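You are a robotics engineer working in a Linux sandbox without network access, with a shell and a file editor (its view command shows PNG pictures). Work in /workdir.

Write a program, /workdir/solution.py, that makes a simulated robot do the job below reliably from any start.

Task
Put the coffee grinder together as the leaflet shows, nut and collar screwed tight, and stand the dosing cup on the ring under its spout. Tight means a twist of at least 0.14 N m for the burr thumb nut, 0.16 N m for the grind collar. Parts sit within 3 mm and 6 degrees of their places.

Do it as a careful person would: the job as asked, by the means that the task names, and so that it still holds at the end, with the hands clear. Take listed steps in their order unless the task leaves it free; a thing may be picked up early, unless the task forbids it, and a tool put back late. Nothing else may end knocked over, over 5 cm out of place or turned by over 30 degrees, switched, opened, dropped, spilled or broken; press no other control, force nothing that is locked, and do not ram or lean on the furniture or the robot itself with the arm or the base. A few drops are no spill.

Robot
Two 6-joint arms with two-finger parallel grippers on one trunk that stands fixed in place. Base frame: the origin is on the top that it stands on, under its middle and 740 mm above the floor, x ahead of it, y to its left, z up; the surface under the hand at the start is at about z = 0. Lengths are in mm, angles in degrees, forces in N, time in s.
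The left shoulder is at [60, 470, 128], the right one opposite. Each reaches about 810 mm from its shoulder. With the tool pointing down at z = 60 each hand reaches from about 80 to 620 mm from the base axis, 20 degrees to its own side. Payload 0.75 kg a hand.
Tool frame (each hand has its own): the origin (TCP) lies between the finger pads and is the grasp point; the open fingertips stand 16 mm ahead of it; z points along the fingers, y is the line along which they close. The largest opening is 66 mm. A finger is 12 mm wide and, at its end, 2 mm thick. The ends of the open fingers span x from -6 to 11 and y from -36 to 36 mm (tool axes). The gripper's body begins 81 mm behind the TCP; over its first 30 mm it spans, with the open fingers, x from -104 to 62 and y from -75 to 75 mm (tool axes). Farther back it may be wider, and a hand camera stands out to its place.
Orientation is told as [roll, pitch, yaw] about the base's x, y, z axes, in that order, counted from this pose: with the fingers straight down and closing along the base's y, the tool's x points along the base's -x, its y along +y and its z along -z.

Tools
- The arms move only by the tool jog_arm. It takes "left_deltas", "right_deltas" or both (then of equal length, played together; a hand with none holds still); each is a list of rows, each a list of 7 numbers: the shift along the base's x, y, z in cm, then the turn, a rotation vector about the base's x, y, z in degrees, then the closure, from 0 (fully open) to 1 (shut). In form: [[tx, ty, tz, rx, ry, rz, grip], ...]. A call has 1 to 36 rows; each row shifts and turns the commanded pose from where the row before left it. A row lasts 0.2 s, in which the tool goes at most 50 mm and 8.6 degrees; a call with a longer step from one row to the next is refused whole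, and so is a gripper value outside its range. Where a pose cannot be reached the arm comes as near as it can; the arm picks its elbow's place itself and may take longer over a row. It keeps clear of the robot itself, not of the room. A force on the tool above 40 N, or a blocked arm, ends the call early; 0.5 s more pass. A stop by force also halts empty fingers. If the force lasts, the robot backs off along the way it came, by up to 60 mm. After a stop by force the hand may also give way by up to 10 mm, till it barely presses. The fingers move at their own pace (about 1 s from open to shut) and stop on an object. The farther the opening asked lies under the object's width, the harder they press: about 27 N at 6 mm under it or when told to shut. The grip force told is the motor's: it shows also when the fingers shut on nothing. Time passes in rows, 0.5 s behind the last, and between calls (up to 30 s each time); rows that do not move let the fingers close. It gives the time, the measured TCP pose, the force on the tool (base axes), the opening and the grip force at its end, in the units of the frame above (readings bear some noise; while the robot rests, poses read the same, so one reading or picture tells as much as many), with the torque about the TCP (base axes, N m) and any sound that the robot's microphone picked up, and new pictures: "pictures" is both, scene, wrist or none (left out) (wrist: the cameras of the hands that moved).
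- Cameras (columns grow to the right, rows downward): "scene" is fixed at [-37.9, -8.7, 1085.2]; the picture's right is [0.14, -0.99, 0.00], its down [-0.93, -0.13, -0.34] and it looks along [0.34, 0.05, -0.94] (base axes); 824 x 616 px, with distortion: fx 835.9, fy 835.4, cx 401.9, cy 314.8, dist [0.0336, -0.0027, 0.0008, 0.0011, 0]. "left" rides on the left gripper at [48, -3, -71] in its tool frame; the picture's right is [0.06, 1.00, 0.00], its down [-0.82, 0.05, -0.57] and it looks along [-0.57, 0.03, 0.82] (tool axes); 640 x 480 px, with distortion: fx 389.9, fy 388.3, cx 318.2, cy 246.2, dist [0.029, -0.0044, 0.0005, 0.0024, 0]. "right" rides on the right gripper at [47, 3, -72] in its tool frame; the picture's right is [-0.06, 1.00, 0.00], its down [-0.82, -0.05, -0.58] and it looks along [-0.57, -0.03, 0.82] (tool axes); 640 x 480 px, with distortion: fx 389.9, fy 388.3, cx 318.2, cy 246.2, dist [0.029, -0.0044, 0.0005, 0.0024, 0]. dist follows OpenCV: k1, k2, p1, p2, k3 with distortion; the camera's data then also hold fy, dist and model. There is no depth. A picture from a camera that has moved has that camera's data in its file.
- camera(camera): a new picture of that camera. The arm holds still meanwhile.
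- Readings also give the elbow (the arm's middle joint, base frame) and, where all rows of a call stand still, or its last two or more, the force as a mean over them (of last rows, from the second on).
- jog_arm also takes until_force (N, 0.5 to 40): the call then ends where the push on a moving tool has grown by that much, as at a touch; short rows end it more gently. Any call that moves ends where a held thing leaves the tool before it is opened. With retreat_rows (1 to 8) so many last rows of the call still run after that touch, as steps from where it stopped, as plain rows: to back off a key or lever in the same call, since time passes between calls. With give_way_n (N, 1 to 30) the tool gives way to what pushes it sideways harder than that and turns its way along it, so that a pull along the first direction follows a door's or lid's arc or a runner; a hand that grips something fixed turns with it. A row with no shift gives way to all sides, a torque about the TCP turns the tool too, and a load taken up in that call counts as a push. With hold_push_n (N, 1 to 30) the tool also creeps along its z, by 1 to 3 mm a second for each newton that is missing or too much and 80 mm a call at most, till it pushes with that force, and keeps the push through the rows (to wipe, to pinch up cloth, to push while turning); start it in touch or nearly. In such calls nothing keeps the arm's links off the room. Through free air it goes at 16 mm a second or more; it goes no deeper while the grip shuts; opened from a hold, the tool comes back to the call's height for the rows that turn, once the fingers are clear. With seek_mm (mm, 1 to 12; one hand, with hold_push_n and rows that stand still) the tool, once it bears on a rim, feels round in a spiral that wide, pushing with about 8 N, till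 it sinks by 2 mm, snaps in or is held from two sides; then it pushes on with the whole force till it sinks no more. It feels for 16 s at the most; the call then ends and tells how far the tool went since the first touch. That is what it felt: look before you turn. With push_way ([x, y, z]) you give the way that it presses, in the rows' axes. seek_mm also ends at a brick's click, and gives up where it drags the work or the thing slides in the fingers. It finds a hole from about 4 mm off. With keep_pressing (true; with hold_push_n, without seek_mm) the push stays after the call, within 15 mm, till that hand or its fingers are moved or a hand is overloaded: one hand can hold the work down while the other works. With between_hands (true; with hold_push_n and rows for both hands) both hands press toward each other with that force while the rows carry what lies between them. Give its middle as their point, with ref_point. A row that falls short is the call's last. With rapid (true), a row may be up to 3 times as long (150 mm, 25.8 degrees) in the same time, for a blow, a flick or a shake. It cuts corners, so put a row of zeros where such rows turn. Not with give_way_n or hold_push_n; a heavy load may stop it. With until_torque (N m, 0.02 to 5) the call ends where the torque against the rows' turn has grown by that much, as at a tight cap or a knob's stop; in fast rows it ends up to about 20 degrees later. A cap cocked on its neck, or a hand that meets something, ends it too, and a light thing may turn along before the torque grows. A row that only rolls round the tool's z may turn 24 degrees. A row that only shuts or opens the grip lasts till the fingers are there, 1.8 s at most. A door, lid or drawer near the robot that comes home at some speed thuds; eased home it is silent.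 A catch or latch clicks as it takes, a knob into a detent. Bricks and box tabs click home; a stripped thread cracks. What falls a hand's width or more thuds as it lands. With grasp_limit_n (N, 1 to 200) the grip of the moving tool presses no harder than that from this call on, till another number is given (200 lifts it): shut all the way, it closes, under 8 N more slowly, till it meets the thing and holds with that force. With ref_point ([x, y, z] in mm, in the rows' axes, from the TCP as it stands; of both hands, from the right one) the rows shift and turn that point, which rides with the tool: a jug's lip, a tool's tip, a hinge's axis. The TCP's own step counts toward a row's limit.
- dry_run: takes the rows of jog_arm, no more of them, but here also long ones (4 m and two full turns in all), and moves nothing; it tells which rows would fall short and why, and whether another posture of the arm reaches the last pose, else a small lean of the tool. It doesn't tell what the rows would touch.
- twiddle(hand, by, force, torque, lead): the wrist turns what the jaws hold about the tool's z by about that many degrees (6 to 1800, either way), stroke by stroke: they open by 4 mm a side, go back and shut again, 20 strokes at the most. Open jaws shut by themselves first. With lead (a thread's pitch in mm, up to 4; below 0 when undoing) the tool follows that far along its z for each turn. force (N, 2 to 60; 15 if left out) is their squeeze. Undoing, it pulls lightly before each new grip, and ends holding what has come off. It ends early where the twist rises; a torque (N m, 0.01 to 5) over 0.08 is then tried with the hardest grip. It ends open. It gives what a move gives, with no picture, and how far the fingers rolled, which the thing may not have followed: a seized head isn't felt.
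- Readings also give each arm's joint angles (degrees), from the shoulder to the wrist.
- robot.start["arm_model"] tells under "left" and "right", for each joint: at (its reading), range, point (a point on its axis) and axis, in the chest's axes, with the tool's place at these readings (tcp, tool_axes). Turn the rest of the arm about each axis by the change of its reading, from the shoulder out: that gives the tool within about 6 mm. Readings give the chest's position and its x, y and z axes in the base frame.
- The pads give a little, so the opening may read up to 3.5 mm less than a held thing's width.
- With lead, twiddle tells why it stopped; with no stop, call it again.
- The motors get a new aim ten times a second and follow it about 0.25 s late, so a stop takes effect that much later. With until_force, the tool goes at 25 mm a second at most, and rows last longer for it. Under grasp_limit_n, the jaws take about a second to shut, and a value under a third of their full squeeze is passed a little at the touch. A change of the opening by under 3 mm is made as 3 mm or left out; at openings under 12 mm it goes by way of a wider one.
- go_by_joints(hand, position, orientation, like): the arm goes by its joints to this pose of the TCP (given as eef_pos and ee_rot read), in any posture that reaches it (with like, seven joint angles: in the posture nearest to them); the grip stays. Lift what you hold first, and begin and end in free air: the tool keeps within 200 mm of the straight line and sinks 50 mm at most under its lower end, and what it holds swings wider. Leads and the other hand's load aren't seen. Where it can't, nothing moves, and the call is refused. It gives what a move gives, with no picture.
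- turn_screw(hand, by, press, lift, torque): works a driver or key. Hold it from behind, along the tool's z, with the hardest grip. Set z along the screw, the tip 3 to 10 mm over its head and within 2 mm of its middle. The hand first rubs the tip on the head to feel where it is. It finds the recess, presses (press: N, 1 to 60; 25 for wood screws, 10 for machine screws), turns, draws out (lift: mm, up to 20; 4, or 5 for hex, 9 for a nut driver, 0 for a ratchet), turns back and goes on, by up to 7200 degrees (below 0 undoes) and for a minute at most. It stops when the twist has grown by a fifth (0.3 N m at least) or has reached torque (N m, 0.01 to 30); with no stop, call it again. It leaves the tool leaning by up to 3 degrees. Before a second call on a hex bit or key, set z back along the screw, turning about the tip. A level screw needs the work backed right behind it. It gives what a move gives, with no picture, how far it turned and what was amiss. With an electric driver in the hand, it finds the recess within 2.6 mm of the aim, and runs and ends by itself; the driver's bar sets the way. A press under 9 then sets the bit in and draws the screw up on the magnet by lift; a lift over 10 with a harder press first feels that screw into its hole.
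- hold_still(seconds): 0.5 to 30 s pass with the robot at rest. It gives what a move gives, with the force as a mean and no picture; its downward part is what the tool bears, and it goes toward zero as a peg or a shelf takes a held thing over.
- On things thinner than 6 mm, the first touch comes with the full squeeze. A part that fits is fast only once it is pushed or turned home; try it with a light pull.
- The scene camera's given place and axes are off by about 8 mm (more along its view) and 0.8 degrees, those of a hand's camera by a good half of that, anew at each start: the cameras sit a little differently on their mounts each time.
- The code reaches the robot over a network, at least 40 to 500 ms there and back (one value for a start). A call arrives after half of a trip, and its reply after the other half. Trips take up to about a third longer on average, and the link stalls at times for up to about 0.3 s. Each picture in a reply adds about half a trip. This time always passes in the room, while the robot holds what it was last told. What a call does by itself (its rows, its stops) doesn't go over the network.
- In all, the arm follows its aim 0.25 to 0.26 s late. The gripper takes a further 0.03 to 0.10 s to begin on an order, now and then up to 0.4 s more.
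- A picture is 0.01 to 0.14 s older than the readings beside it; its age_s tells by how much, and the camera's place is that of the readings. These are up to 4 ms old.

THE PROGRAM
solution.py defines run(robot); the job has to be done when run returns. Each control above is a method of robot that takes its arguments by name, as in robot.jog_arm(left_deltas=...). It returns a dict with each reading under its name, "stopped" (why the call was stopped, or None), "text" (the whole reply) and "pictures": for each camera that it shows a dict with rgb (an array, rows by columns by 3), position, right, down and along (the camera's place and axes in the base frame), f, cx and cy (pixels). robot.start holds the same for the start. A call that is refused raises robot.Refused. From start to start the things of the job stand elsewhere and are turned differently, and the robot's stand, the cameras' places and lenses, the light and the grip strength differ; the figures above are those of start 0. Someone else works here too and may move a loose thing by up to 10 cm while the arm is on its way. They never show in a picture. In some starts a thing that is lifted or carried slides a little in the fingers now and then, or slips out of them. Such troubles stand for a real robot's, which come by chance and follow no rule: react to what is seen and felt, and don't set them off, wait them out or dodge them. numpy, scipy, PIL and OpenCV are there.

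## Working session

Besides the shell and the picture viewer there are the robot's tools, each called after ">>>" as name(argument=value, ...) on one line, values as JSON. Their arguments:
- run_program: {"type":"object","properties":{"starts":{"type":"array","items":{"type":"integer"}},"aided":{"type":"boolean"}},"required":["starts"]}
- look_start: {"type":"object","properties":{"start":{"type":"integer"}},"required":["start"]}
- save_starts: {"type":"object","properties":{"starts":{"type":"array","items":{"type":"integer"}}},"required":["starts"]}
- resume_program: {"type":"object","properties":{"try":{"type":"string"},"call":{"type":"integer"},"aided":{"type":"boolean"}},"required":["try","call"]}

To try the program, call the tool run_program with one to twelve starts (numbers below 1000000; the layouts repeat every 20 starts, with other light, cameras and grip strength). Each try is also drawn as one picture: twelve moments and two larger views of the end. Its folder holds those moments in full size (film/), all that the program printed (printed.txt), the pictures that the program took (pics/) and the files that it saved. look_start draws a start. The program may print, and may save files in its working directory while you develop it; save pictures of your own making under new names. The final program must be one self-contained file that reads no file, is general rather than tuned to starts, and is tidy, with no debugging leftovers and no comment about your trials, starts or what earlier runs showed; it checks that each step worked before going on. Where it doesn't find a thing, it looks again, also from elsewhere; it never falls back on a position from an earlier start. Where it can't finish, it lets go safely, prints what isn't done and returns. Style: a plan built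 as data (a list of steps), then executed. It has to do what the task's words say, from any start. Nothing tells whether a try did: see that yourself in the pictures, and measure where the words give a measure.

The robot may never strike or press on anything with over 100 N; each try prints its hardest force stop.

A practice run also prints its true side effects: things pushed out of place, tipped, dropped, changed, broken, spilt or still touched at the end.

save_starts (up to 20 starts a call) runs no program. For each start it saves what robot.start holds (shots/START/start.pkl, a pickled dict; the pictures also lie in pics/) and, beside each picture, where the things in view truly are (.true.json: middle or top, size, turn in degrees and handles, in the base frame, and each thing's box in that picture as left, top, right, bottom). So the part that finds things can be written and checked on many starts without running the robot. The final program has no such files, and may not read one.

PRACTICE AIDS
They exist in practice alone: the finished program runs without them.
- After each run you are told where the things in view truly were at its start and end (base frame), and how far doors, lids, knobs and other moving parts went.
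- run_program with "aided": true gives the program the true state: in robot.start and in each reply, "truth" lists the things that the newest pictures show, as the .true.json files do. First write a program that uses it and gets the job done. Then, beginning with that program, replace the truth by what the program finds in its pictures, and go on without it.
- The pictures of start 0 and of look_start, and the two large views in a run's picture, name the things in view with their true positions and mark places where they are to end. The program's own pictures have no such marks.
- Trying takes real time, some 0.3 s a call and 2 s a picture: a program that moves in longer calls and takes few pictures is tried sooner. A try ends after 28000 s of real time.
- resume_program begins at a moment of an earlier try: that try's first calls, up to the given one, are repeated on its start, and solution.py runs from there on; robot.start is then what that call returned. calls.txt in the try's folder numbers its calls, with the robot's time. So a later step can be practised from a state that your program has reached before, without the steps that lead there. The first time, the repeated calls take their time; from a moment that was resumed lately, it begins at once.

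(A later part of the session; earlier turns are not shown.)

```bash
cd /workdir; cat src/10_geometry.py src/20_shapes.py
```

```text
"""Assembles the coffee grinder with two arms and their wrist cameras.

Edge models of the things are fitted to the pictures. One least-squares map holds the places
of the things and the errors of the arms and cameras. PLAN, at the end, lists the steps.
Lengths are in mm, joint angles in radians, other angles in degrees.
"""
from dataclasses import dataclass
from functools import cached_property
from itertools import product

import cv2
import numpy as np
from scipy.spatial.transform import Rotation

DEG = np.pi / 180
X, Y, Z = np.eye(3)


class Trouble(Exception):
    """A step, or one try at it, did not work."""


# ---------------------------------------------------------------- rigid motions

def norm(v):
    return np.linalg.norm(v, axis=-1)


def unit(v):
    return v / np.maximum(norm(v), 1e-9)[..., None]


def frame(rotation, position):
    T = np.eye(4)
    T[:3, :3], T[:3, 3] = rotation, position
    return T


def shift(position):
    return frame(np.eye(3), position)


def exp(twist):
    return frame(cv2.Rodrigues(np.float64(twist[3:]))[0], twist[:3])


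def log(T):
    return np.concatenate([T[:3, 3], Rotation.from_matrix(T[:3, :3]).as_rotvec()])


def turn(axis, degrees):
    return exp(np.r_[0, 0, 0, axis * degrees * DEG])


def inv(T):
    return frame(T[:3, :3].T, -T[:3, :3].T @ T[:3, 3])


def apply(T, points):
    return np.asarray(points, float) @ T[:3, :3].T + T[:3, 3]


def adjoint(T):
    R, (x, y, z) = T[:3, :3], T[:3, 3]
    A = np.zeros((6, 6))
    A[:3, :3] = A[3:, 3:] = R
    A[:3, 3:] = np.array([[0, -z, y], [z, 0, -x], [-y, x, 0]]) @ R
    return A


def spread(across, along, lean, spin):
    """Standard deviations of a pose, across and along its z axis."""
    return np.array([across, across, along, lean * DEG, lean * DEG, spin * DEG])


def bearing(v):
    return np.arctan2(v[1], v[0]) / DEG


def between(a, b):
    return np.arccos(np.clip(unit(a) @ unit(b), -1, 1)) / DEG


def tool_pose(position, yaw, tilt):
    """Fingers down, then tipped about their closing line to point towards the yaw."""
    return shift(position) @ turn(Z, yaw) @ turn(Y, 180 - tilt)


# ---------------------------------------------------------------- kinematics

SIDE = {"left": 1, "right": -1}
UPPER_ARM, FOREARM, HAND = np.array([59.5, 0, 300]), 300, 199.8
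JOINT_AXES = (2, 1, 1, 2, 1, 2)
JOINT_STEPS = (0 * Z, 0 * Z, UPPER_ARM, FOREARM * Z, 0 * Z, HAND * Z)
JOINT_RANGE = np.array([[-150, -85, 33, -130, 15, -165], [150, 66, 160, 130, 122, 165]]) * DEG


def chain(q):
    """The frames of the six joints, from the shoulder, for one or many postures."""
    q = np.asarray(q)
    frames, T = [], np.eye(4)
    for joint, (axis, step) in enumerate(zip(JOINT_AXES, JOINT_STEPS)):
        M = np.tile(shift(step), q.shape[:-1] + (1, 1))
        i, j = (axis + 1) % 3, (axis + 2) % 3
        M[..., i, i] = M[..., j, j] = np.cos(q[..., joint])
        M[..., j, i] = np.sin(q[..., joint])
        M[..., i, j] = -M[..., j, i]
        T = T @ M
        frames.append(T)
    return frames


def posture(T):
    """The elbow-up joint angles for a tool pose seen from the shoulder; NaN if out of reach."""
    wrist = T[:3, 3] - HAND * T[:3, 2]
    upper, crook = norm(UPPER_ARM), np.arctan2(UPPER_ARM[0], UPPER_ARM[2])
    cosine = (wrist @ wrist - upper ** 2 - FOREARM ** 2) / (2 * upper * FOREARM)
    if abs(cosine) > 1:
        return np.full(6, np.nan)
    bend, swing = np.arccos(cosine), np.arctan2(wrist[1], wrist[0])
    lift = (np.arctan2(norm(wrist[:2]), wrist[2]) - crook
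            - np.arctan2(FOREARM * np.sin(bend), upper + FOREARM * cosine))
    M = (turn(Z, swing / DEG) @ turn(Y, (lift + bend + crook) / DEG)).T @ frame(T[:3, :3], 0)
    return np.array([swing, lift, bend + crook, np.arctan2(M[1, 2], M[0, 2]),
                     np.arccos(np.clip(M[2, 2], -1, 1)), np.arctan2(M[2, 1], -M[2, 0])])


def in_range(q):
    return bool(np.all((q >= JOINT_RANGE[0]) & (q <= JOINT_RANGE[1])))


class Rig:
    """Where an arm and its camera truly are: errors of its base, joint zeros and camera mount."""
    SIGMA = np.r_[spread(5, 4, .6, .6), np.array([.8, .8, 1.2, 3, 2.5, 2]) * DEG, spread(4, 8, 1, 1)]

    def __init__(self, hand):
        side = SIDE[hand]
        self.shoulder = np.array([60, 470 * side, 127.9])
        along, right = unit(np.array([-.574, .035 * side, .818])), np.array([.06 * side, .998, 0])
        down = unit(np.cross(along, right))
        self.design = frame(np.c_[np.cross(down, along), down, along], [47.5, -2.9 * side, -72])
        self.correct(np.zeros(18))

    def correct(self, errors):
        self.errors = errors
        self.base = shift(self.shoulder) @ exp(errors[:6])
        self.mount = self.design @ exp(errors[12:])

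    def frames(self, q):
        return [self.base @ T for T in chain(q + self.errors[6:12])]

    def tool(self, q):
        return self.frames(q)[-1]

    def joints(self, T):
        return posture(inv(self.base) @ T) - self.errors[6:12]

    def twists(self, q):
        """The tool pose and its world twists for the errors of the base and of each joint."""
        frames = np.array(self.frames(q))
        axes = frames[range(6), :3, JOINT_AXES]
        joints = np.hstack([np.cross(frames[:, :3, 3], axes), axes]).T
        return frames[-1], np.hstack([adjoint(shift(self.base[:3, 3])), joints])


# ---------------------------------------------------------------- shapes
# A shape tells its edges as seen from an eye (rows of a point and a direction)
# and the signed distance of points from its surface.

def circle(centre, radius, count):
    angle = (np.arange(count) + .5) * 2 * np.pi / count
    out = np.c_[np.cos(angle), np.sin(angle), 0 * angle]
    return np.hstack([centre + radius * out, np.cross(Z, out)])


def segment(a, b, count):
    a, b = np.asarray(a, float), np.asarray(b, float)
    share = (np.arange(count)[:, None] + .5) / count
    return np.hstack([a + (b - a) * share, np.tile(unit(b - a), (count, 1))])


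def flanks(centre, low, high, eye, count):
    """The two outlines of a cone given by its (radius, height) at both ends."""
    (r0, z0), (r1, z1), e = low, high, eye - centre
    cosine = (r0 + (r0 - r1) * (z0 - e[2]) / (z1 - z0)) / max(norm(e[:2]), 1e-6)
    if abs(cosine) >= 1:
        return []
    angles = np.arctan2(e[1], e[0]) + np.array([1, -1]) * np.arccos(cosine)
    ways = np.c_[np.cos(angles), np.sin(angles), 0 * angles]
    return [segment(centre + r0 * u + z0 * Z, centre + r1 * u + z1 * Z, count) for u in ways]


def capsule_distance(points, a, b, radius):
    a, b = np.asarray(a, float), np.asarray(b, float)
    share = np.clip((points - a) @ (b - a) / ((b - a) @ (b - a)), 0, 1)
    return norm(points - a - share[..., None] * (b - a)) - radius


class Box:
    """A box with rounded edges."""

    def __init__(self, centre, half, fillet):
        self.centre, self.core, self.fillet = np.array(centre, float), np.array(half) - fillet, fillet
        self.radius, self.widest = norm(np.array(half)), max(half)

    def edges(self, eye):
        lines = []
        for axis, si, sj in product(range(3), (1, -1), (1, -1)):
            i, j = (axis + 1) % 3, (axis + 2) % 3
            middle = self.centre.copy()
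            middle[[i, j]] += self.core[[i, j]] * (si, sj)
            e, half = (eye - middle)[[i, j]], self.core[axis] * np.eye(3)[axis]
            opening = np.arccos(min(self.fillet / norm(e), 1))
            for angle in np.arctan2(e[1], e[0]) + np.array([opening, -opening]):
                if np.cos(angle) * si > 0 and np.sin(angle) * sj > 0:
                    middle[[i, j]] += self.fillet * np.cos(angle), self.fillet * np.sin(angle)
                    lines.append(segment(middle - half, middle + half, 1 + int(self.core[axis] / 4)))
                    break
        return np.vstack(lines)

    def distance(self, points):
        over = abs(points - self.centre) - self.core
        return norm(np.maximum(over, 0)) + np.minimum(over.max(-1), 0) - self.fillet


class Turned:
    """A body of revolution: its (radius, height) outline, and which corners and sides show."""
    GRID, PAD = 5, 6

    def __init__(self, outline, rims, sides):
        self.outline, self.rims, self.sides = np.array(outline, float), rims, sides
        self.widest, self.height = self.outline.max(0)
        self.centre, self.radius = Z * self.height / 2, np.hypot(self.widest, self.height / 2)

    def edges(self, eye):
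        corners = self.outline
        lines = [circle(corners[i, 1] * Z, corners[i, 0], int(24 + corners[i, 0])) for i in self.rims]
        for i in self.sides:
            count = 3 + int(abs(corners[i + 1, 1] - corners[i, 1]) / 3)
            lines += flanks(0 * Z, corners[i], corners[i + 1], eye, count)
        return np.vstack(lines)

    @cached_property
    def field(self):
        size = np.int32((np.array([self.height, self.widest]) + 2 * self.PAD) * self.GRID)
        solid = np.zeros(size, np.uint8)
        cv2.fillPoly(solid, [np.int32((self.outline + (0, self.PAD)) * self.GRID * 8)], 1, shift=3)
        outside, inside = (cv2.distanceTransform(m, cv2.DIST_L2, 0) for m in (1 - solid, solid))
        return (outside - np.maximum(inside - 1, 0)) / self.GRID

    def distance(self, points):
        cell = np.stack([points[..., 2] + self.PAD, norm(points[..., :2])], -1) * self.GRID
        near = np.clip(cell, 0, np.array(self.field.shape) - 1)
        i = np.rint(near).astype(int)
        beyond = norm(cell - near) / self.GRID
        value = self.field[i[..., 0], i[..., 1]]
        return np.where(beyond > 0, np.maximum(np.hypot(value, beyond), value + .7 * beyond), value)


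class Coil(Turned):
    """A spring. Only its outline counts, since its turns would pass for rims."""

    def edges(self, eye):
        lines = flanks(0 * Z, (self.widest, 1), (self.widest, self.height - 1), eye, 12)
        for z, way in ((0, -1), (self.height, 1)):
            rim = circle(z * Z, self.widest, 20)
            facing = ((eye - rim[:, :3]) * rim[:, :3] * (1, 1, 0)).sum(1) > 0
            lines.append(rim[facing != ((eye[2] - z) * way > 0)])
        return np.vstack(lines)


class Grinder:
    """The grinder about the foot of its axis, with its spout towards -y."""
    SEAT, FLOOR, POCKET_FLOOR, SHAFT_TOP = 146.1, 126.9, 133.1, 169.3
    POCKETS = [apply(turn(Z, angle), 24 * X) for angle in (90, 210, 330)]
    RING = np.array([0, -93.3, 10.3])
    SPOUT = [(0, -50, 104), (0, -83, 99), (0, -91, 89)]
    plate = Box([0, -28.6, 5.5], [61.1, 106.3, 4.8], 2)
    body = Box([0, 9.8, 68], [57.7, 64.5, 59], 12.2)
    seat = Turned([(0, 120), (31.9, 120), (31.9, SEAT), (16.55, SEAT), (16.55, FLOOR), (3.85, FLOOR),
                   (3.85, SHAFT_TOP - .6), (3.2, SHAFT_TOP), (0, SHAFT_TOP)], rims=[2, 3, 4, 6], sides=[])
    centre, radius, widest = np.array([0, -20., 70]), 150, 60

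    def edges(self, eye):
        lines = [part.edges(eye) for part in (self.plate, self.body, self.seat)]
        lines += [circle(self.RING, radius, 40) for radius in (27.95, 30.85)]
        for pocket in self.POCKETS:
            lines += [circle(pocket + z * Z, 5.2, 20) for z in (self.SEAT, self.POCKET_FLOOR)]
        return np.vstack(lines + flanks(0 * Z, (3.85, 136), (3.85, 167), eye, 10))

    def distance(self, points):
        seat, depth = self.seat.distance(points), points[..., 2] - self.POCKET_FLOOR
        for pocket in self.POCKETS:
            seat = np.maximum(seat, np.minimum(5.2 - norm(points[..., :2] - pocket[:2]), depth))
        spout = [capsule_distance(points, a, b, 10.5) for a, b in zip(self.SPOUT, self.SPOUT[1:])]
        return np.min([self.plate.distance(points), self.body.distance(points), seat] + spout, axis=0)


class Fingers:
    """The fingers at one opening, in the tool frame."""
    TIP = 16.4
    centre, radius, widest = np.array([3., 0, 0]), 60, 60

    def __init__(self, opening):
        self.opening = opening

    def corners(self, side, depth):
        """The cross-section of a finger at this depth behind its tip."""
        x = (-1.5 - .366 * depth, 8.25 + .201 * depth)
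        y = (self.opening / 2 - .08 + .102 * depth, self.opening / 2 + 2.02 + .438 * depth)
        return np.array([(x[i], side * y[j], self.TIP - depth) for i, j in ((0, 0), (1, 0), (1, 1), (0, 1))])

    def edges(self, eye):
        lines = []
        for side in (1, -1):
            at = self.corners
            lines += [segment(at(side, 2)[0], at(side, 55)[0], 24), segment(at(side, 1)[2], at(side, 26)[2], 16),
                      segment(at(side, 0)[0] + X, at(side, 0)[1] - X, 8)]
        return np.vstack(lines)

    def distance(self, points):
        return np.full(points.shape[:-1], np.inf)

    def hulls(self):
        return [np.vstack([self.corners(side, 0), self.corners(side, 60), self.corners(side, 75)[0],
                           (10, side * (self.opening / 2 + 60), -55)]) for side in (1, -1)]


SHAPES = {
    "spring": Coil([(0, 0), (4.6, 0), (4.6, 25.8), (0, 25.8)], rims=[], sides=[]),
    "cone": Turned([(4, 0), (12.6, 0), (12.6, 4.7), (8.85, 18.3), (8.85, 34), (4, 34)],
                   rims=[1, 4, 5], sides=[1, 2, 3]),
    "nut": Turned([(0, .5), (9.95, .5), (9.95, 13.4), (8.6, 15.1), (0, 15.1)], rims=[1, 2, 3], sides=[1]),
    "ring": Turned([(12.6, .5), (16, .5), (16, 20.2), (28.7, 20.2), (28.7, 29.7), (15.8, 29.7)],
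                   rims=[0, 1, 3, 4, 5], sides=[1, 3]),
    "collar": Turned([(32.5, 0), (36.1, 0), (36.1, 35.5), (28.75, 35.5), (28.75, 51.6), (21.65, 51.6),
                      (21.65, 33.5), (32.5, 32.5)], rims=[1, 2, 3, 4, 5, 6], sides=[1, 3]),
    "hopper": Turned([(15, .5), (20.8, .5), (20.8, 12.1), (28.75, 12.1), (28.75, 67.9), (25.7, 67.9), (25.7, 15)],
                     rims=[1, 3, 4, 5], sides=[1, 3]),
    "lid": Turned([(0, .5), (25.2, .5), (25.2, 7.3), (29, 7.3), (29, 10.2), (8.85, 10.2), (8.85, 25.8), (7, 28), (0, 28)],
                  rims=[1, 3, 4, 5, 6, 7], sides=[1, 5]),
    "cup": Turned([(0, .3), (27, .3), (26.8, 57.7), (26, 57.7), (24, 2), (0, 2)], rims=[1, 2], sides=[1]),
}
```

```bash
cd /workdir; cat src/30_vision.py src/40_world.py
```

```text
# ---------------------------------------------------------------- fitting edge models to pictures

class Picture:
    """A wrist picture with the joint angles of both arms at that time."""
    TONES = np.float32([[.33, .33, .33], [-.5, 1, -.5], [.45, 0, -.45]])
    BINS = 8

    def __init__(self, data, hand, joints):
        self.rgb, self.hand, self.joints = data["rgb"], hand, joints
        self.focal = np.array([data["f"], data["fy"]])
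        self.middle = np.array([data["cx"], data["cy"]])
        self.lens = np.array(data["dist"])
        self.free = np.ones(self.rgb.shape[:2], np.uint8)

    @cached_property
    def tone(self):
        """Log brightness, greenness and warmth."""
        return np.log(cv2.GaussianBlur(np.float32(self.rgb), (0, 0), .7) + 30) @ self.TONES.T

    @cached_property
    def ridges(self):
        """How well each pixel bears out an edge, for each direction of the edge's normal."""
        gx, gy = (cv2.Sobel(self.tone, cv2.CV_32F, *order, scale=1 / 8) for order in ((1, 0), (0, 1)))
        xx, xy, yy = (gx * gx).sum(2), (gx * gy).sum(2), (gy * gy).sum(2)
        maps = []
        for angle in np.arange(self.BINS) * 2 * np.pi / self.BINS:
            aligned = np.maximum((xx - yy) * float(np.cos(angle)) + 2 * xy * float(np.sin(angle)), 0)
            strength = (aligned / (xx + yy + .025 ** 2)) ** 2
            maps.append(cv2.GaussianBlur(strength, (0, 0), 1) * self.free)
        return np.array(maps)

    def project(self, points):
        depth = np.maximum(points[..., 2], 1.)
        x, y = np.clip(points[..., 0] / depth, -2, 2), np.clip(points[..., 1] / depth, -2, 2)
        r, (k1, k2, p1, p2, _) = x * x + y * y, self.lens
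        gain = 1 + k1 * r + k2 * r * r
        return np.stack([x * gain + 2 * p1 * x * y + p2 * (r + 2 * x * x),
                         y * gain + p1 * (r + 2 * y * y) + 2 * p2 * x * y], -1) * self.focal + self.middle

    def rays(self, pixels):
        plain = (np.float64(pixels).reshape(-1, 1, 2) - self.middle) / self.focal
        xy = cv2.undistortPoints(plain, np.eye(3), self.lens).reshape(-1, 2)
        return unit(np.c_[xy, np.ones(len(xy))])

    def read(self, image, pixels):
        i = np.rint(pixels).astype(int)
        return image[i[..., 1].clip(0, image.shape[0] - 1), i[..., 0].clip(0, image.shape[1] - 1)]

    def usable(self, pixels):
        inside = (pixels > 3) & (pixels < np.array(self.free.shape[::-1]) - 4)
        return inside.all(-1) & (self.read(self.free, pixels) > 0)

    def hide(self, points, margin):
        """Leaves out the outline of these points, given in the camera's frame."""
        points = points[points[:, 2] > 5]
        if len(points) > 2:
            hull = cv2.convexHull(np.int32(self.project(points)))
            cv2.fillPoly(self.free, [hull], 0)
            cv2.polylines(self.free, [hull], True, 0, 2 * margin + 1)

    def offsets(self, pixels, normals, width):
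        """How far the nearest edge lies along each normal, and how far it can be trusted."""
        reach = int(2.5 * width + 1.5)
        steps = np.arange(-reach - 2., reach + 3)
        line = pixels[:, None] + steps[:, None] * normals[:, None]
        sideways = normals[:, None, ::-1] * (1, -1)
        profile = sum(cv2.remap(self.tone, np.float32(line + k * sideways), None, cv2.INTER_LINEAR,
                                borderMode=cv2.BORDER_REPLICATE) for k in (-1.5, 0, 1.5)) / 3
        slope = norm(profile[:, 2:] - profile[:, :-2]) / 2
        before, here, after = slope[:, :-2], slope[:, 1:-1], slope[:, 2:]
        peak = (here > before) & (here >= after) & self.usable(line[:, 2:-2])
        place = steps[2:-2] + peak * (before - after) / np.minimum(before - 2 * here + after, -1e-9) / 2
        weight = (peak * here ** 2 / (here ** 2 + .03 ** 2) * np.sqrt(here / .1).clip(0, 1.5)
                  * np.exp(-.5 * (place / width) ** 2))
        total = weight.sum(1)
        return (weight * place).sum(1) / (total + 1e-12), total / (total + .15)


RAY_STEPS = np.cumsum(np.linspace(.6, 9, 50))


def visible_edges(shape, pose, others):
    """The edges that neither the shape nor the other (shape, pose) pairs hide; poses in the camera's frame."""
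    eye = inv(pose)[:3, 3]
    lines = shape.edges(eye)
    for blocker, where in [(shape, pose), *others]:
        start = apply(inv(where) @ pose, lines[:, :3])
        towards = inv(where)[:3, 3] - start
        way, length = unit(towards), norm(towards)
        closest = ((blocker.centre - start) * way).sum(1).clip(0, length)
        near = np.flatnonzero(norm(start + closest[:, None] * way - blocker.centre) < blocker.radius)
        if len(near):
            steps = np.maximum(closest[near] - blocker.radius, 0)[:, None] + RAY_STEPS
            steps = np.minimum(steps, length[near, None])[:, :int(12 + 3.2 * blocker.radius ** .5)]
            hit = (blocker.distance(start[near, None] + steps[..., None] * way[near, None]) < -.25).any(1)
            lines = np.delete(lines, near[hit], axis=0)
    return lines[apply(pose, lines[:, :3])[:, 2] > 20]


def imaged(picture, pose, lines):
    """The pixels of edges and their normals in the picture."""
    pixels = picture.project(apply(pose, lines[:, :3]))
    along = unit(picture.project(apply(pose, lines[:, :3] + .1 * lines[:, 3:])) - pixels)
    return pixels, along[:, ::-1] * (1, -1)


def pixel_slopes(picture, pose, points, normals):
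    """How far points move along the normals in the picture for a twist of their body."""
    seen = apply(pose, points)
    scaled = normals * picture.focal / seen[:, 2:]
    slope = np.c_[scaled, -(scaled * seen[:, :2]).sum(1) / seen[:, 2]] @ pose[:3, :3]
    return np.hstack([slope, np.cross(points, slope)])


@dataclass
class Fit:
    """A pose in the camera's frame; the picture asks for rows @ twist = values."""
    pose: np.ndarray
    rows: np.ndarray
    values: np.ndarray
    support: float
    count: int
    surprise: float


def slide(picture, shape, pose, covariance, others):
    """Shifts the outline over the picture, as far as the covariance allows, to where it fits best."""
    lines = visible_edges(shape, pose, others)
    if len(lines) < 12:
        return 0, pose
    pixels, normals = imaged(picture, pose, lines[::1 + len(lines) // 160])
    slopes = pixel_slopes(picture, pose, np.tile(shape.centre, (2, 1)), np.eye(2))
    doubt = slopes @ covariance @ slopes.T + .25 * np.eye(2)
    span = np.minimum(3.5 * np.sqrt(np.diag(doubt)), 70).astype(int) // 2
    moves = 2 * np.array(list(product(*(range(-s, s + 1) for s in span))))
    bins = np.rint(np.arctan2(normals[:, 1], normals[:, 0]) * picture.BINS / np.pi).astype(int) % picture.BINS
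    at = np.rint(pixels).astype(int) + moves[:, None]
    height, width = picture.free.shape
    found = picture.ridges[bins, at[..., 1].clip(0, height - 1), at[..., 0].clip(0, width - 1)]
    usable = picture.usable(at)
    score = (found * usable).sum(1) / (usable.sum(1) + .15 * len(pixels) + 5)
    score -= .004 * ((moves @ np.linalg.inv(doubt)) * moves).sum(1)
    best = score.argmax()
    return score[best], pose @ exp(covariance @ slopes.T @ np.linalg.solve(doubt, moves[best]))


def refine(picture, shape, pose, expected, covariance, others):
    """Draws the edges of a shape onto those of the picture."""
    prior = np.linalg.inv(covariance)
    for step, width in enumerate((3, 3, 2, 2, 1.4, 1.4, 1, 1, .8, .8, .8, .8)):
        if step in (0, 4, 8):
            lines = visible_edges(shape, pose, others)
            lines = lines[picture.usable(imaged(picture, pose, lines)[0])]
            if len(lines) < 12:
                return None
        pixels, normals = imaged(picture, pose, lines)
        offsets, trust = picture.offsets(pixels, normals, width)
        slopes = pixel_slopes(picture, pose, lines[:, :3], normals)
        weighted = slopes.T * trust / (.4 ** 2 * (1 + len(lines) / 40))
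        information, pull = weighted @ slopes, weighted @ offsets
        departure = log(inv(expected) @ pose)
        twist = np.linalg.solve(information + prior, pull - prior @ departure)
        pose = pose @ exp(twist)
    size, axes = np.linalg.eigh(information)
    root = np.sqrt(np.maximum(size, 1e-9))
    return Fit(pose, (axes * root).T, axes.T @ (pull - information @ twist) / root,
               trust.mean(), len(lines), float(np.sqrt(departure @ prior @ departure)))


def locate(picture, shape, guesses, covariance, others=(), keep=2):
    """The best fit that the guessed poses lead to, or None."""
    slid = sorted(((*slide(picture, shape, guess, covariance, others), guess) for guess in guesses),
                  key=lambda entry: -entry[0])
    fits = [refine(picture, shape, pose, guess, covariance, others) for _, pose, guess in slid[:keep]]
    return max(filter(None, fits), key=lambda fit: fit.support - .003 * fit.surprise ** 2, default=None)


# ---------------------------------------------------------------- the map

class Place:
    """One stay of a thing: its pose in the world, or in the tool frame of the hand that holds it."""

    def __init__(self, shape, pose, sigma, hand=None):
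        self.shape, self.pose, self.expected, self.sigma, self.hand = shape, pose, pose, sigma, hand


@dataclass(eq=False)
class Thing:
    kind: str
    shape: object
    place: Place = None
    fitted: bool = False

    def put(self, pose, sigma, hand=None):
        self.place = Place(self.shape, pose, sigma, hand)
        return self


@dataclass
class Sight:
    hand: str
    joints: dict
    place: Place
    pose: np.ndarray
    rows: np.ndarray
    values: np.ndarray


STANDING = spread(30, .2, .2, .01)


class World:
    """The things and the rigs, adjusted together to everything that the cameras have seen."""
    JITTER = spread(.25, .25, .05, .05)

    def __init__(self):
        self.rigs = {hand: Rig(hand) for hand in SIDE}
        self.things, self.sights = [], []
        self.slots = {hand: 18 * i + np.arange(18) for i, hand in enumerate(SIDE)}
        self.covariance = np.diag(np.tile(Rig.SIGMA, 2) ** 2)

    def pose(self, place, joints):
        return self.rigs[place.hand].tool(joints[place.hand]) @ place.pose if place.hand else place.pose

    def camera(self, picture):
        rig = self.rigs[picture.hand]
        return rig.tool(picture.joints[picture.hand]) @ rig.mount

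    def predict(self, hand, joints, place):
        """A place's pose in a camera's frame, and its slopes for the errors of both rigs."""
        rig, slopes = self.rigs[hand], np.zeros((6, 36))
        if place.hand == hand:
            seen = inv(rig.mount) @ place.pose
        else:
            pose, (tool, twists) = self.pose(place, joints), rig.twists(joints[hand])
            seen, into = inv(tool @ rig.mount) @ pose, adjoint(inv(pose))
            slopes[:, self.slots[hand][:12]] = -into @ twists
            if place.hand:
                slopes[:, self.slots[place.hand][:12]] = into @ self.rigs[place.hand].twists(joints[place.hand])[1]
        slopes[:, self.slots[hand][12:]] = -adjoint(inv(seen))
        return seen, slopes

    def noise(self, hand, place, seen):
        """What a single picture may differ by from the map, through the readings and the shape's flaws."""
        shape = place.shape
        flaw = .35 if isinstance(shape, Coil) else .12
        sizing = np.r_[shape.centre - inv(seen)[:3, 3], 0, 0, 0] * flaw / shape.widest
        jitter = adjoint(inv(seen)) * self.JITTER * (place.hand != hand)
        misfit = adjoint(shift(shape.centre)) * spread(flaw / 1.5, flaw * 2, 70 * flaw / shape.radius, .1)
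        return np.outer(sizing, sizing) + jitter @ jitter.T + misfit @ misfit.T

    def expect(self, picture, place):
        """Where a place should be in the camera's frame, with the covariance of that."""
        seen, slopes = self.predict(picture.hand, picture.joints, place)
        if place in self.slots:
            index, slopes = np.r_[:36, self.slots[place]], np.hstack([slopes, np.eye(6)])
            doubt = slopes @ self.covariance[np.ix_(index, index)] @ slopes.T
        else:
            doubt = slopes @ self.covariance[:36, :36] @ slopes.T + np.diag(place.sigma ** 2)
        return seen, 2 * doubt + self.noise(picture.hand, place, seen)

    def blockers(self, picture, but=None):
        view = inv(self.camera(picture))
        return [(thing.shape, view @ self.pose(thing.place, picture.joints))
                for thing in self.things if thing is not but and thing.place]

    def record(self, picture, place, fit):
        noise = self.noise(picture.hand, place, fit.pose)
        whiten = np.linalg.inv(np.linalg.cholesky(np.eye(6) + fit.rows @ noise @ fit.rows.T))
        self.sights.append(Sight(picture.hand, picture.joints, place, fit.pose,
                                 whiten @ fit.rows, whiten @ fit.values))
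        self.slots.setdefault(place, 36 + 6 * (len(self.slots) - 2) + np.arange(6))

    def adjust(self, rounds=2):
        """Robust Gauss-Newton steps over all rigs and places."""
        places = list(self.slots)[2:]
        weight = np.concatenate([Rig.SIGMA] * 2 + [place.sigma for place in places]) ** -2.
        for _ in range(rounds):
            departure = np.concatenate([rig.errors for rig in self.rigs.values()]
                                       + [log(inv(place.expected) @ place.pose) for place in places])
            normal, pull = np.diag(weight), -weight * departure
            for sight in self.sights:
                seen, slopes = self.predict(sight.hand, sight.joints, sight.place)
                miss = sight.values - sight.rows @ log(inv(sight.pose) @ seen)
                rows, index = sight.rows @ np.hstack([slopes, np.eye(6)]), np.r_[:36, self.slots[sight.place]]
                trust = 1 / np.sqrt(1 + miss @ miss / 9)
                normal[np.ix_(index, index)] += trust * rows.T @ rows
                pull[index] += trust * rows.T @ miss
            self.covariance = np.linalg.inv(normal)
            step = self.covariance @ pull
            for hand, rig in self.rigs.items():
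                rig.correct(rig.errors + step[self.slots[hand]])
            for place in places:
                place.pose = place.pose @ exp(step[self.slots[place]])

    def sight(self, picture, thing, least=.45):
        """Fits a thing near its expected pose and records it; returns the fit, or None."""
        seen, covariance = self.expect(picture, thing.place)
        fit = locate(picture, thing.shape, [seen], covariance, self.blockers(picture, thing))
        if fit is None or fit.support < least:
            return None
        self.record(picture, thing.place, fit)
        return fit
```

```bash
cd /workdir; cat src/50_motion.py src/60_skills.py
```

```text
# ---------------------------------------------------------------- keeping clear

FULL_OPENING = 66
GRIPPER_BODY = np.array(list(product((-104, -75, -45, -20, 10, 35, 62), (-75, -50, -25, 0, 25, 50, 75), (-81, -115)))
                        + list(product((36, 50, 64), (-16, 0, 16), (-62, -78))), float)


def hand_points(opening):
    fingers = Fingers(opening)
    sections = [fingers.corners(side, depth) for side in (1, -1)
                for depth in (0, 4, 8, 13, 19, 26, 34, 43, 53, 65, 80)]
    middles = [(corners + np.roll(corners, 1, 0)) / 2 for corners in sections]
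    return np.vstack(sections + middles + [GRIPPER_BODY])


def limb_balls(frames):
    """Centres and radii of balls that cover an arm up to its gripper."""
    shoulder, elbow, wrist, tool = (frames[i][..., None, :3, 3] for i in (0, 2, 3, 5))
    share = np.linspace(0, 1, 7)[1:, None]
    centres = [shoulder + (elbow - shoulder) * share, elbow + (wrist - elbow) * share,
               wrist + (tool - wrist) * share[:2]]
    return np.concatenate(centres, -2), np.r_[[55] * 6, [45] * 6, 50, 50]


def thing_points(shape):
    corners = [circle(z * Z, r, 12)[:, :3] for r, z in shape.outline]
    return np.vstack(corners + [circle(shape.centre, shape.widest / 2, 6)[:, :3]])


ARM_FOOT = Turned([(0, 0), (110, 0), (110, 20), (72, 20), (72, 85), (56, 85), (56, 160), (0, 160)], [], [])
PEDESTAL = Turned([(0, 0), (52, 0), (52, 52), (46, 52), (46, 80), (32, 80), (32, 112), (0, 112)], [], [])
FIXTURES = [(PEDESTAL, np.eye(4)), (Box([0, 0, 400], [18, 18, 400], 18), shift(100 * Z) @ turn(Y, -25))]
FIXTURES += [(shape, shift([60, 470 * side, 0])) for side in SIDE.values()
             for shape in (ARM_FOOT, Box([-130, 0, 35], [75, 75, 35], 5))]


class Room:
    """Distances from one arm, with its load, to all else that is known."""

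    def __init__(self, world, hand, joints, opening, ignore=()):
        self.rig = world.rigs[hand]
        things = [thing for thing in world.things if thing.place and thing not in ignore]
        load = [apply(t.place.pose, thing_points(t.shape)) for t in things if t.place.hand == hand]
        self.points = np.vstack([hand_points(opening)] + load)
        self.solids = [(t.shape, inv(world.pose(t.place, joints))) for t in things if t.place.hand != hand]
        self.solids += [(shape, inv(pose)) for shape, pose in FIXTURES]
        other = opposite(hand)
        frames = world.rigs[other].frames(joints[other])
        centres, radii = limb_balls(frames)
        self.balls = np.vstack([centres, apply(frames[-1], [(-50, 0, -100), (0, 0, -100), (0, 0, -25)])])
        self.radii = np.r_[radii, 85, 95, 60]

    def clearance(self, postures):
        frames = self.rig.frames(np.atleast_2d(postures))
        tool, hand = frames[-1], len(self.points)
        centres, sizes = limb_balls(frames)
        points = self.points @ tool[:, :3, :3].swapaxes(1, 2) + tool[:, None, :3, 3]
        points, radii = np.concatenate([points, centres[:, 3:]], 1), np.r_[np.zeros(hand), sizes[3:]]
        gap = points[..., 2].copy()
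        for shape, into in self.solids:
            local = apply(into, points)
            near = norm(local - shape.centre) < shape.radius + radii + 50
            if near.any():
                gap[near] = np.minimum(gap[near], shape.distance(local[near]))
        few = np.r_[:hand:3, hand:len(radii)]
        gap[:, few] = np.minimum(gap[:, few], (norm(points[:, few, None] - self.balls) - self.radii).min(-1))
        upper_arm = norm(points[:, :hand:3, None] - centres[:, None, :5]).min(-1) - 45
        return np.minimum(np.minimum((gap - radii).min(1), upper_arm.min(1)), 50)

    def passable(self, a, b, margin):
        count = 2 + int(abs(b - a) @ (550, 550, 450, 220, 220, 110) / 25)
        return self.clearance(np.linspace(a, b, count)).min() >= margin

    def route(self, start, goal, margin=25):
        """Postures that lead from start to goal, found by growing a tree from each end."""
        margin = min(margin, self.clearance([start, goal]).min() - 3)
        dice, trees = np.random.default_rng(0), ([[start]], [[goal]])
        raised = np.array([0, -25, -10, 0, 0, 0]) * DEG
        for attempt in range(300):
            if attempt == 0 and self.passable(start, goal, margin):
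                return [goal]
            middle = start + (goal - start) * dice.random() + raised * dice.random()
            via = np.clip(middle + dice.normal(size=6) * min(5 + attempt, 35) * DEG, *JOINT_RANGE)
            if self.clearance(via)[0] < max(margin, 25):
                continue
            links = []
            for tree in trees:
                nearest = sorted(tree, key=lambda path: len(path) + norm(path[-1] - via))[:3]
                links.append(next((path for path in nearest if self.passable(path[-1], via, margin)), None))
                if links[-1]:
                    tree.append(links[-1] + [via])
            if all(links):
                return links[0][1:] + [via] + links[1][::-1]
        raise Trouble("no free way for the arm")


def opposite(hand):
    return "left" if hand == "right" else "right"


# ---------------------------------------------------------------- moving an arm

class Arm:
    """One arm. Its joints stick: each comes to rest short of its aim, by an amount that is learnt."""

    def __init__(self, hand, cell):
        self.hand, self.cell, self.rig = hand, cell, cell.world.rigs[hand]
        self.closure = 0.
        self.lag = np.c_[[0, -.15, -.4, 0, 0, 0], [.15, .53, .38, .14, .24, .17]] * DEG
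        self.lag_doubt = np.tile(np.diag([.3, .06]) ** 2 * DEG ** 2, (6, 1, 1))
        self.aim, self.anchored = self.lead(self.q, 0), False

    def reading(self, name):
        return self.cell.reply[f"{self.hand}_{name}"]

    @property
    def q(self):
        rotation = Rotation.from_euler("xyz", self.reading("ee_rot"), degrees=True).as_matrix()
        return posture(frame(rotation * (-1, 1, -1), self.reading("eef_pos") - self.rig.shoulder))

    @property
    def tool(self):
        return self.rig.tool(self.q)

    @property
    def opening(self):
        return self.reading("width")

    def rows(self, aims, pace):
        """Rows of jog_arm through these aims, and the aim after each."""
        rows, after, last = [], [], self.aim
        for aim in aims:
            count = 1
            while True:
                steps = np.linspace(last, aim, count + 1)
                poses = chain(steps)[-1]
                shifts = np.diff(poses[:, :3, 3], axis=0)
                turns = Rotation.from_matrix(poses[1:, :3, :3] @ poses[:-1, :3, :3].swapaxes(1, 2)).as_rotvec() / DEG
                excess = max(norm(shifts).max() / pace, norm(turns).max() / 8.4)
                if excess <= 1:
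                    break
                count = max(count + 1, int(count * excess))
            rows += np.c_[shifts / 10, turns, np.full(count, self.closure)].tolist()
            after += list(steps[1:])
            last = aim
        return rows, after

    def play(self, aims, pace=45, **options):
        """Moves the aim through these postures; returns why the robot stopped early, or None."""
        rows, after = self.rows(aims, pace)
        for first in range(0, len(rows), 36):
            reply = self.cell.call("jog_arm", **{self.hand + "_deltas": rows[first:first + 36]}, **options)
            self.aim = after[first:first + 36][-1]
            if reply["stopped"] or "out of reach" in reply["text"]:
                self.aim, self.anchored = self.q, False
                return reply["stopped"] or "out of reach"
        return None

    def anchor(self):
        """Commands the aim outright, so that the rows count from a known pose."""
        pose = chain(self.aim)[-1]
        orientation = Rotation.from_matrix(pose[:3, :3] * (-1, 1, -1)).as_euler("xyz", degrees=True)
        like = self.aim / DEG * np.where([1, 0, 0, 1, 0, 1], -SIDE[self.hand], 1)
        self.cell.call("go_by_joints", hand=self.hand, position=(pose[:3, 3] + self.rig.shoulder).tolist(),
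                       orientation=orientation.tolist(), like=np.insert(like, 2, 0).tolist())
        self.anchored = True

    def lag_at(self, q):
        """Each joint's sag and its slack to either side; the shoulder's grow with the arm's weight on it."""
        lag = self.lag.copy()
        lag[1] += (6.7 * np.sin(q[1] + .2) + 4 * np.sin(q[1] + q[2])) * np.array([-.15, .07]) * DEG
        return lag

    def lead(self, q, heading):
        """The aim at which the joints come to rest at q when they move this way."""
        sag, slack = self.lag_at(q).T
        return q + sag + slack * np.sign(heading)

    def learn(self, before, travelled):
        q = self.q
        for joint, (moved, miss) in enumerate(zip(q - before, self.aim - self.lead(q, q - before))):
            doubt = self.lag_doubt[joint]
            doubt[0, 0] += (.005 * travelled) ** 2 + (.07 * DEG) ** 2
            if abs(moved) > .5 * DEG:
                way = np.array([1, np.sign(moved)])
                gain = doubt @ way / (way @ doubt @ way + (.2 * DEG) ** 2)
                self.lag[joint] += gain * miss
                doubt -= np.outer(gain, way @ doubt)
        off, slack = self.aim - self.lead(q, 0), self.lag_at(q)[:, 1] + .1 * DEG
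        self.lag[:, 0] += off - np.clip(off, -slack, slack)

    def move(self, path, pace=45):
        """Moves through free air along these postures."""
        start = self.q
        path = np.array([start, *path])
        headings = np.diff(path, axis=0)
        aims = [self.lead(q, heading * (abs(heading) > .06 * DEG)) for q, heading in zip(path[1:], headings)]
        stopped = self.play(aims + aims[-1:], pace)
        if stopped:
            raise Trouble(f"the {self.hand} arm stopped: {stopped}")
        self.learn(path[-2], abs(path[-1] - start).max())

    def room(self, opening=None, ignore=()):
        return Room(self.cell.world, self.hand, self.cell.joints, self.opening if opening is None else opening, ignore)

    def travel(self, goal):
        if not self.anchored:
            self.anchor()
        self.move(self.room().route(self.q, goal))

    def glide(self, pose, pace=20):
        """Moves the tool in a straight line."""
        start = self.tool
        way = log(inv(start) @ pose)
        count = 1 + int(norm(way[:3]) / 20 + norm(way[3:]) / (10 * DEG))
        path = [self.rig.joints(start @ exp(way * share)) for share in np.linspace(0, 1, count + 1)[1:]]
        if not np.isfinite(path).all():
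            raise Trouble(f"the {self.hand} arm cannot reach along the line")
        self.move(path, pace)

    def settle(self, pose, point, across=.5, along=1.2, tries=12):
        """Corrects the pose until a point of the tool frame is where it should be; returns its miss."""
        goal = apply(pose, point)
        for attempt in range(tries):
            tool = self.tool
            miss = apply(tool, point) - goal
            level = abs(miss[2]) < along * (1 + attempt / 8)
            if level and norm(miss[:2]) < across * (1 + attempt / 12):
                break
            aligned = norm(log(inv(tool) @ pose)[3:]) < 1 * DEG
            wanted = frame((tool if aligned else pose)[:3, :3], 0)
            q = self.rig.joints(shift(goal + level * miss[2] * Z - apply(wanted, point)) @ wanted)
            if not np.isfinite(q).all():
                raise Trouble(f"the {self.hand} arm cannot reach the spot")
            self.move([q], pace=10)
        note("   settle", attempt, apply(self.tool, point) - goal)
        return apply(self.tool, point) - goal

    def set_opening(self, opening, **options):
        self.closure = float(np.clip(1 - opening / FULL_OPENING, 0, 1))
        self.play([self.aim] * 2, **options)


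class Cell:
    """The robot with its latest readings, and what is known of the things around it."""

    def __init__(self, robot):
        self.robot, self.reply, self.world = robot, robot.start, World()
        self.arms = {hand: Arm(hand, self) for hand in SIDE}

    def call(self, tool, **arguments):
        try:
            self.reply = {**self.reply, "stopped": None, **getattr(self.robot, tool)(**arguments)}
        except self.robot.Refused as refusal:
            raise Trouble(f"{tool} was refused: {refusal}") from refusal
        return self.reply

    @property
    def joints(self):
        return {hand: arm.q for hand, arm in self.arms.items()}

    def picture(self, arm):
        """A new picture from an arm's camera, with the robot's own parts left out."""
        arm.play([arm.aim], pictures="wrist")
        data = self.reply["pictures"][arm.hand]
        picture = Picture(data, arm.hand, self.joints)
        for hull in Fingers(arm.opening).hulls():
            picture.hide(apply(inv(arm.rig.mount), hull), 4)
        other, view = self.arms[opposite(arm.hand)], inv(self.world.camera(picture))
        for hull in Fingers(other.opening).hulls() + [GRIPPER_BODY]:
            picture.hide(apply(view @ other.tool, hull), 4)
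        return picture

    def look(self, arm, *things):
        """Takes a picture and corrects the map by it; returns a fit or None for each thing."""
        picture, fits = self.picture(arm), []
        for thing in things:
            fits.append(self.world.sight(picture, thing))
            self.world.adjust(1)
        return fits


# ---------------------------------------------------------------- choosing poses

PINCH = np.array([3, 0, 13.5])
TILTS = (0, 10, 20, 30, 40)


def comfort(q):
    """How far a posture is from the joints' limits and from a stretched or folded arm."""
    return np.minimum(q - JOINT_RANGE[0], JOINT_RANGE[1] - q).min() / DEG


def viewpoints(arm, target, distance, yaws, tilts):
    """Free postures from which the camera looks at a target; yaws count from the arm's own bearing."""
    room, found = arm.room(), []
    for yaw, tilt in product(yaws, tilts):
        pose = tool_pose(0 * Z, bearing(target - arm.rig.shoulder) + yaw, tilt)
        q = arm.rig.joints(shift(target - apply(pose @ arm.rig.mount, distance * Z)) @ pose)
        if in_range(q) and room.clearance(q)[0] > 28:
            found.append(q)
    return found


def pinch_pose(point, yaw, tilt):
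    return tool_pose(point, yaw, tilt) @ shift(-PINCH)


def best_yaw(arm, point, tilt, rise, opening, ignore, margin=3):
    """The best way to bring the pinch straight down to a point from this far above: (cost, yaw) or None."""
    room, options = arm.room(opening, ignore), []
    for offset in range(-150, 151, 15):
        yaw = bearing(point - arm.rig.shoulder) + offset
        path = [arm.rig.joints(pinch_pose(point + up * Z, yaw, tilt)) for up in (0, rise / 4, rise / 2, rise)]
        if all(map(in_range, path)):
            gaps = room.clearance(path)
            if gaps.min() >= margin:
                options.append((abs(offset) / 30 + 20 / gaps.min() + 20 / (4 + min(map(comfort, path))), yaw))
    return min(options, default=None)
```

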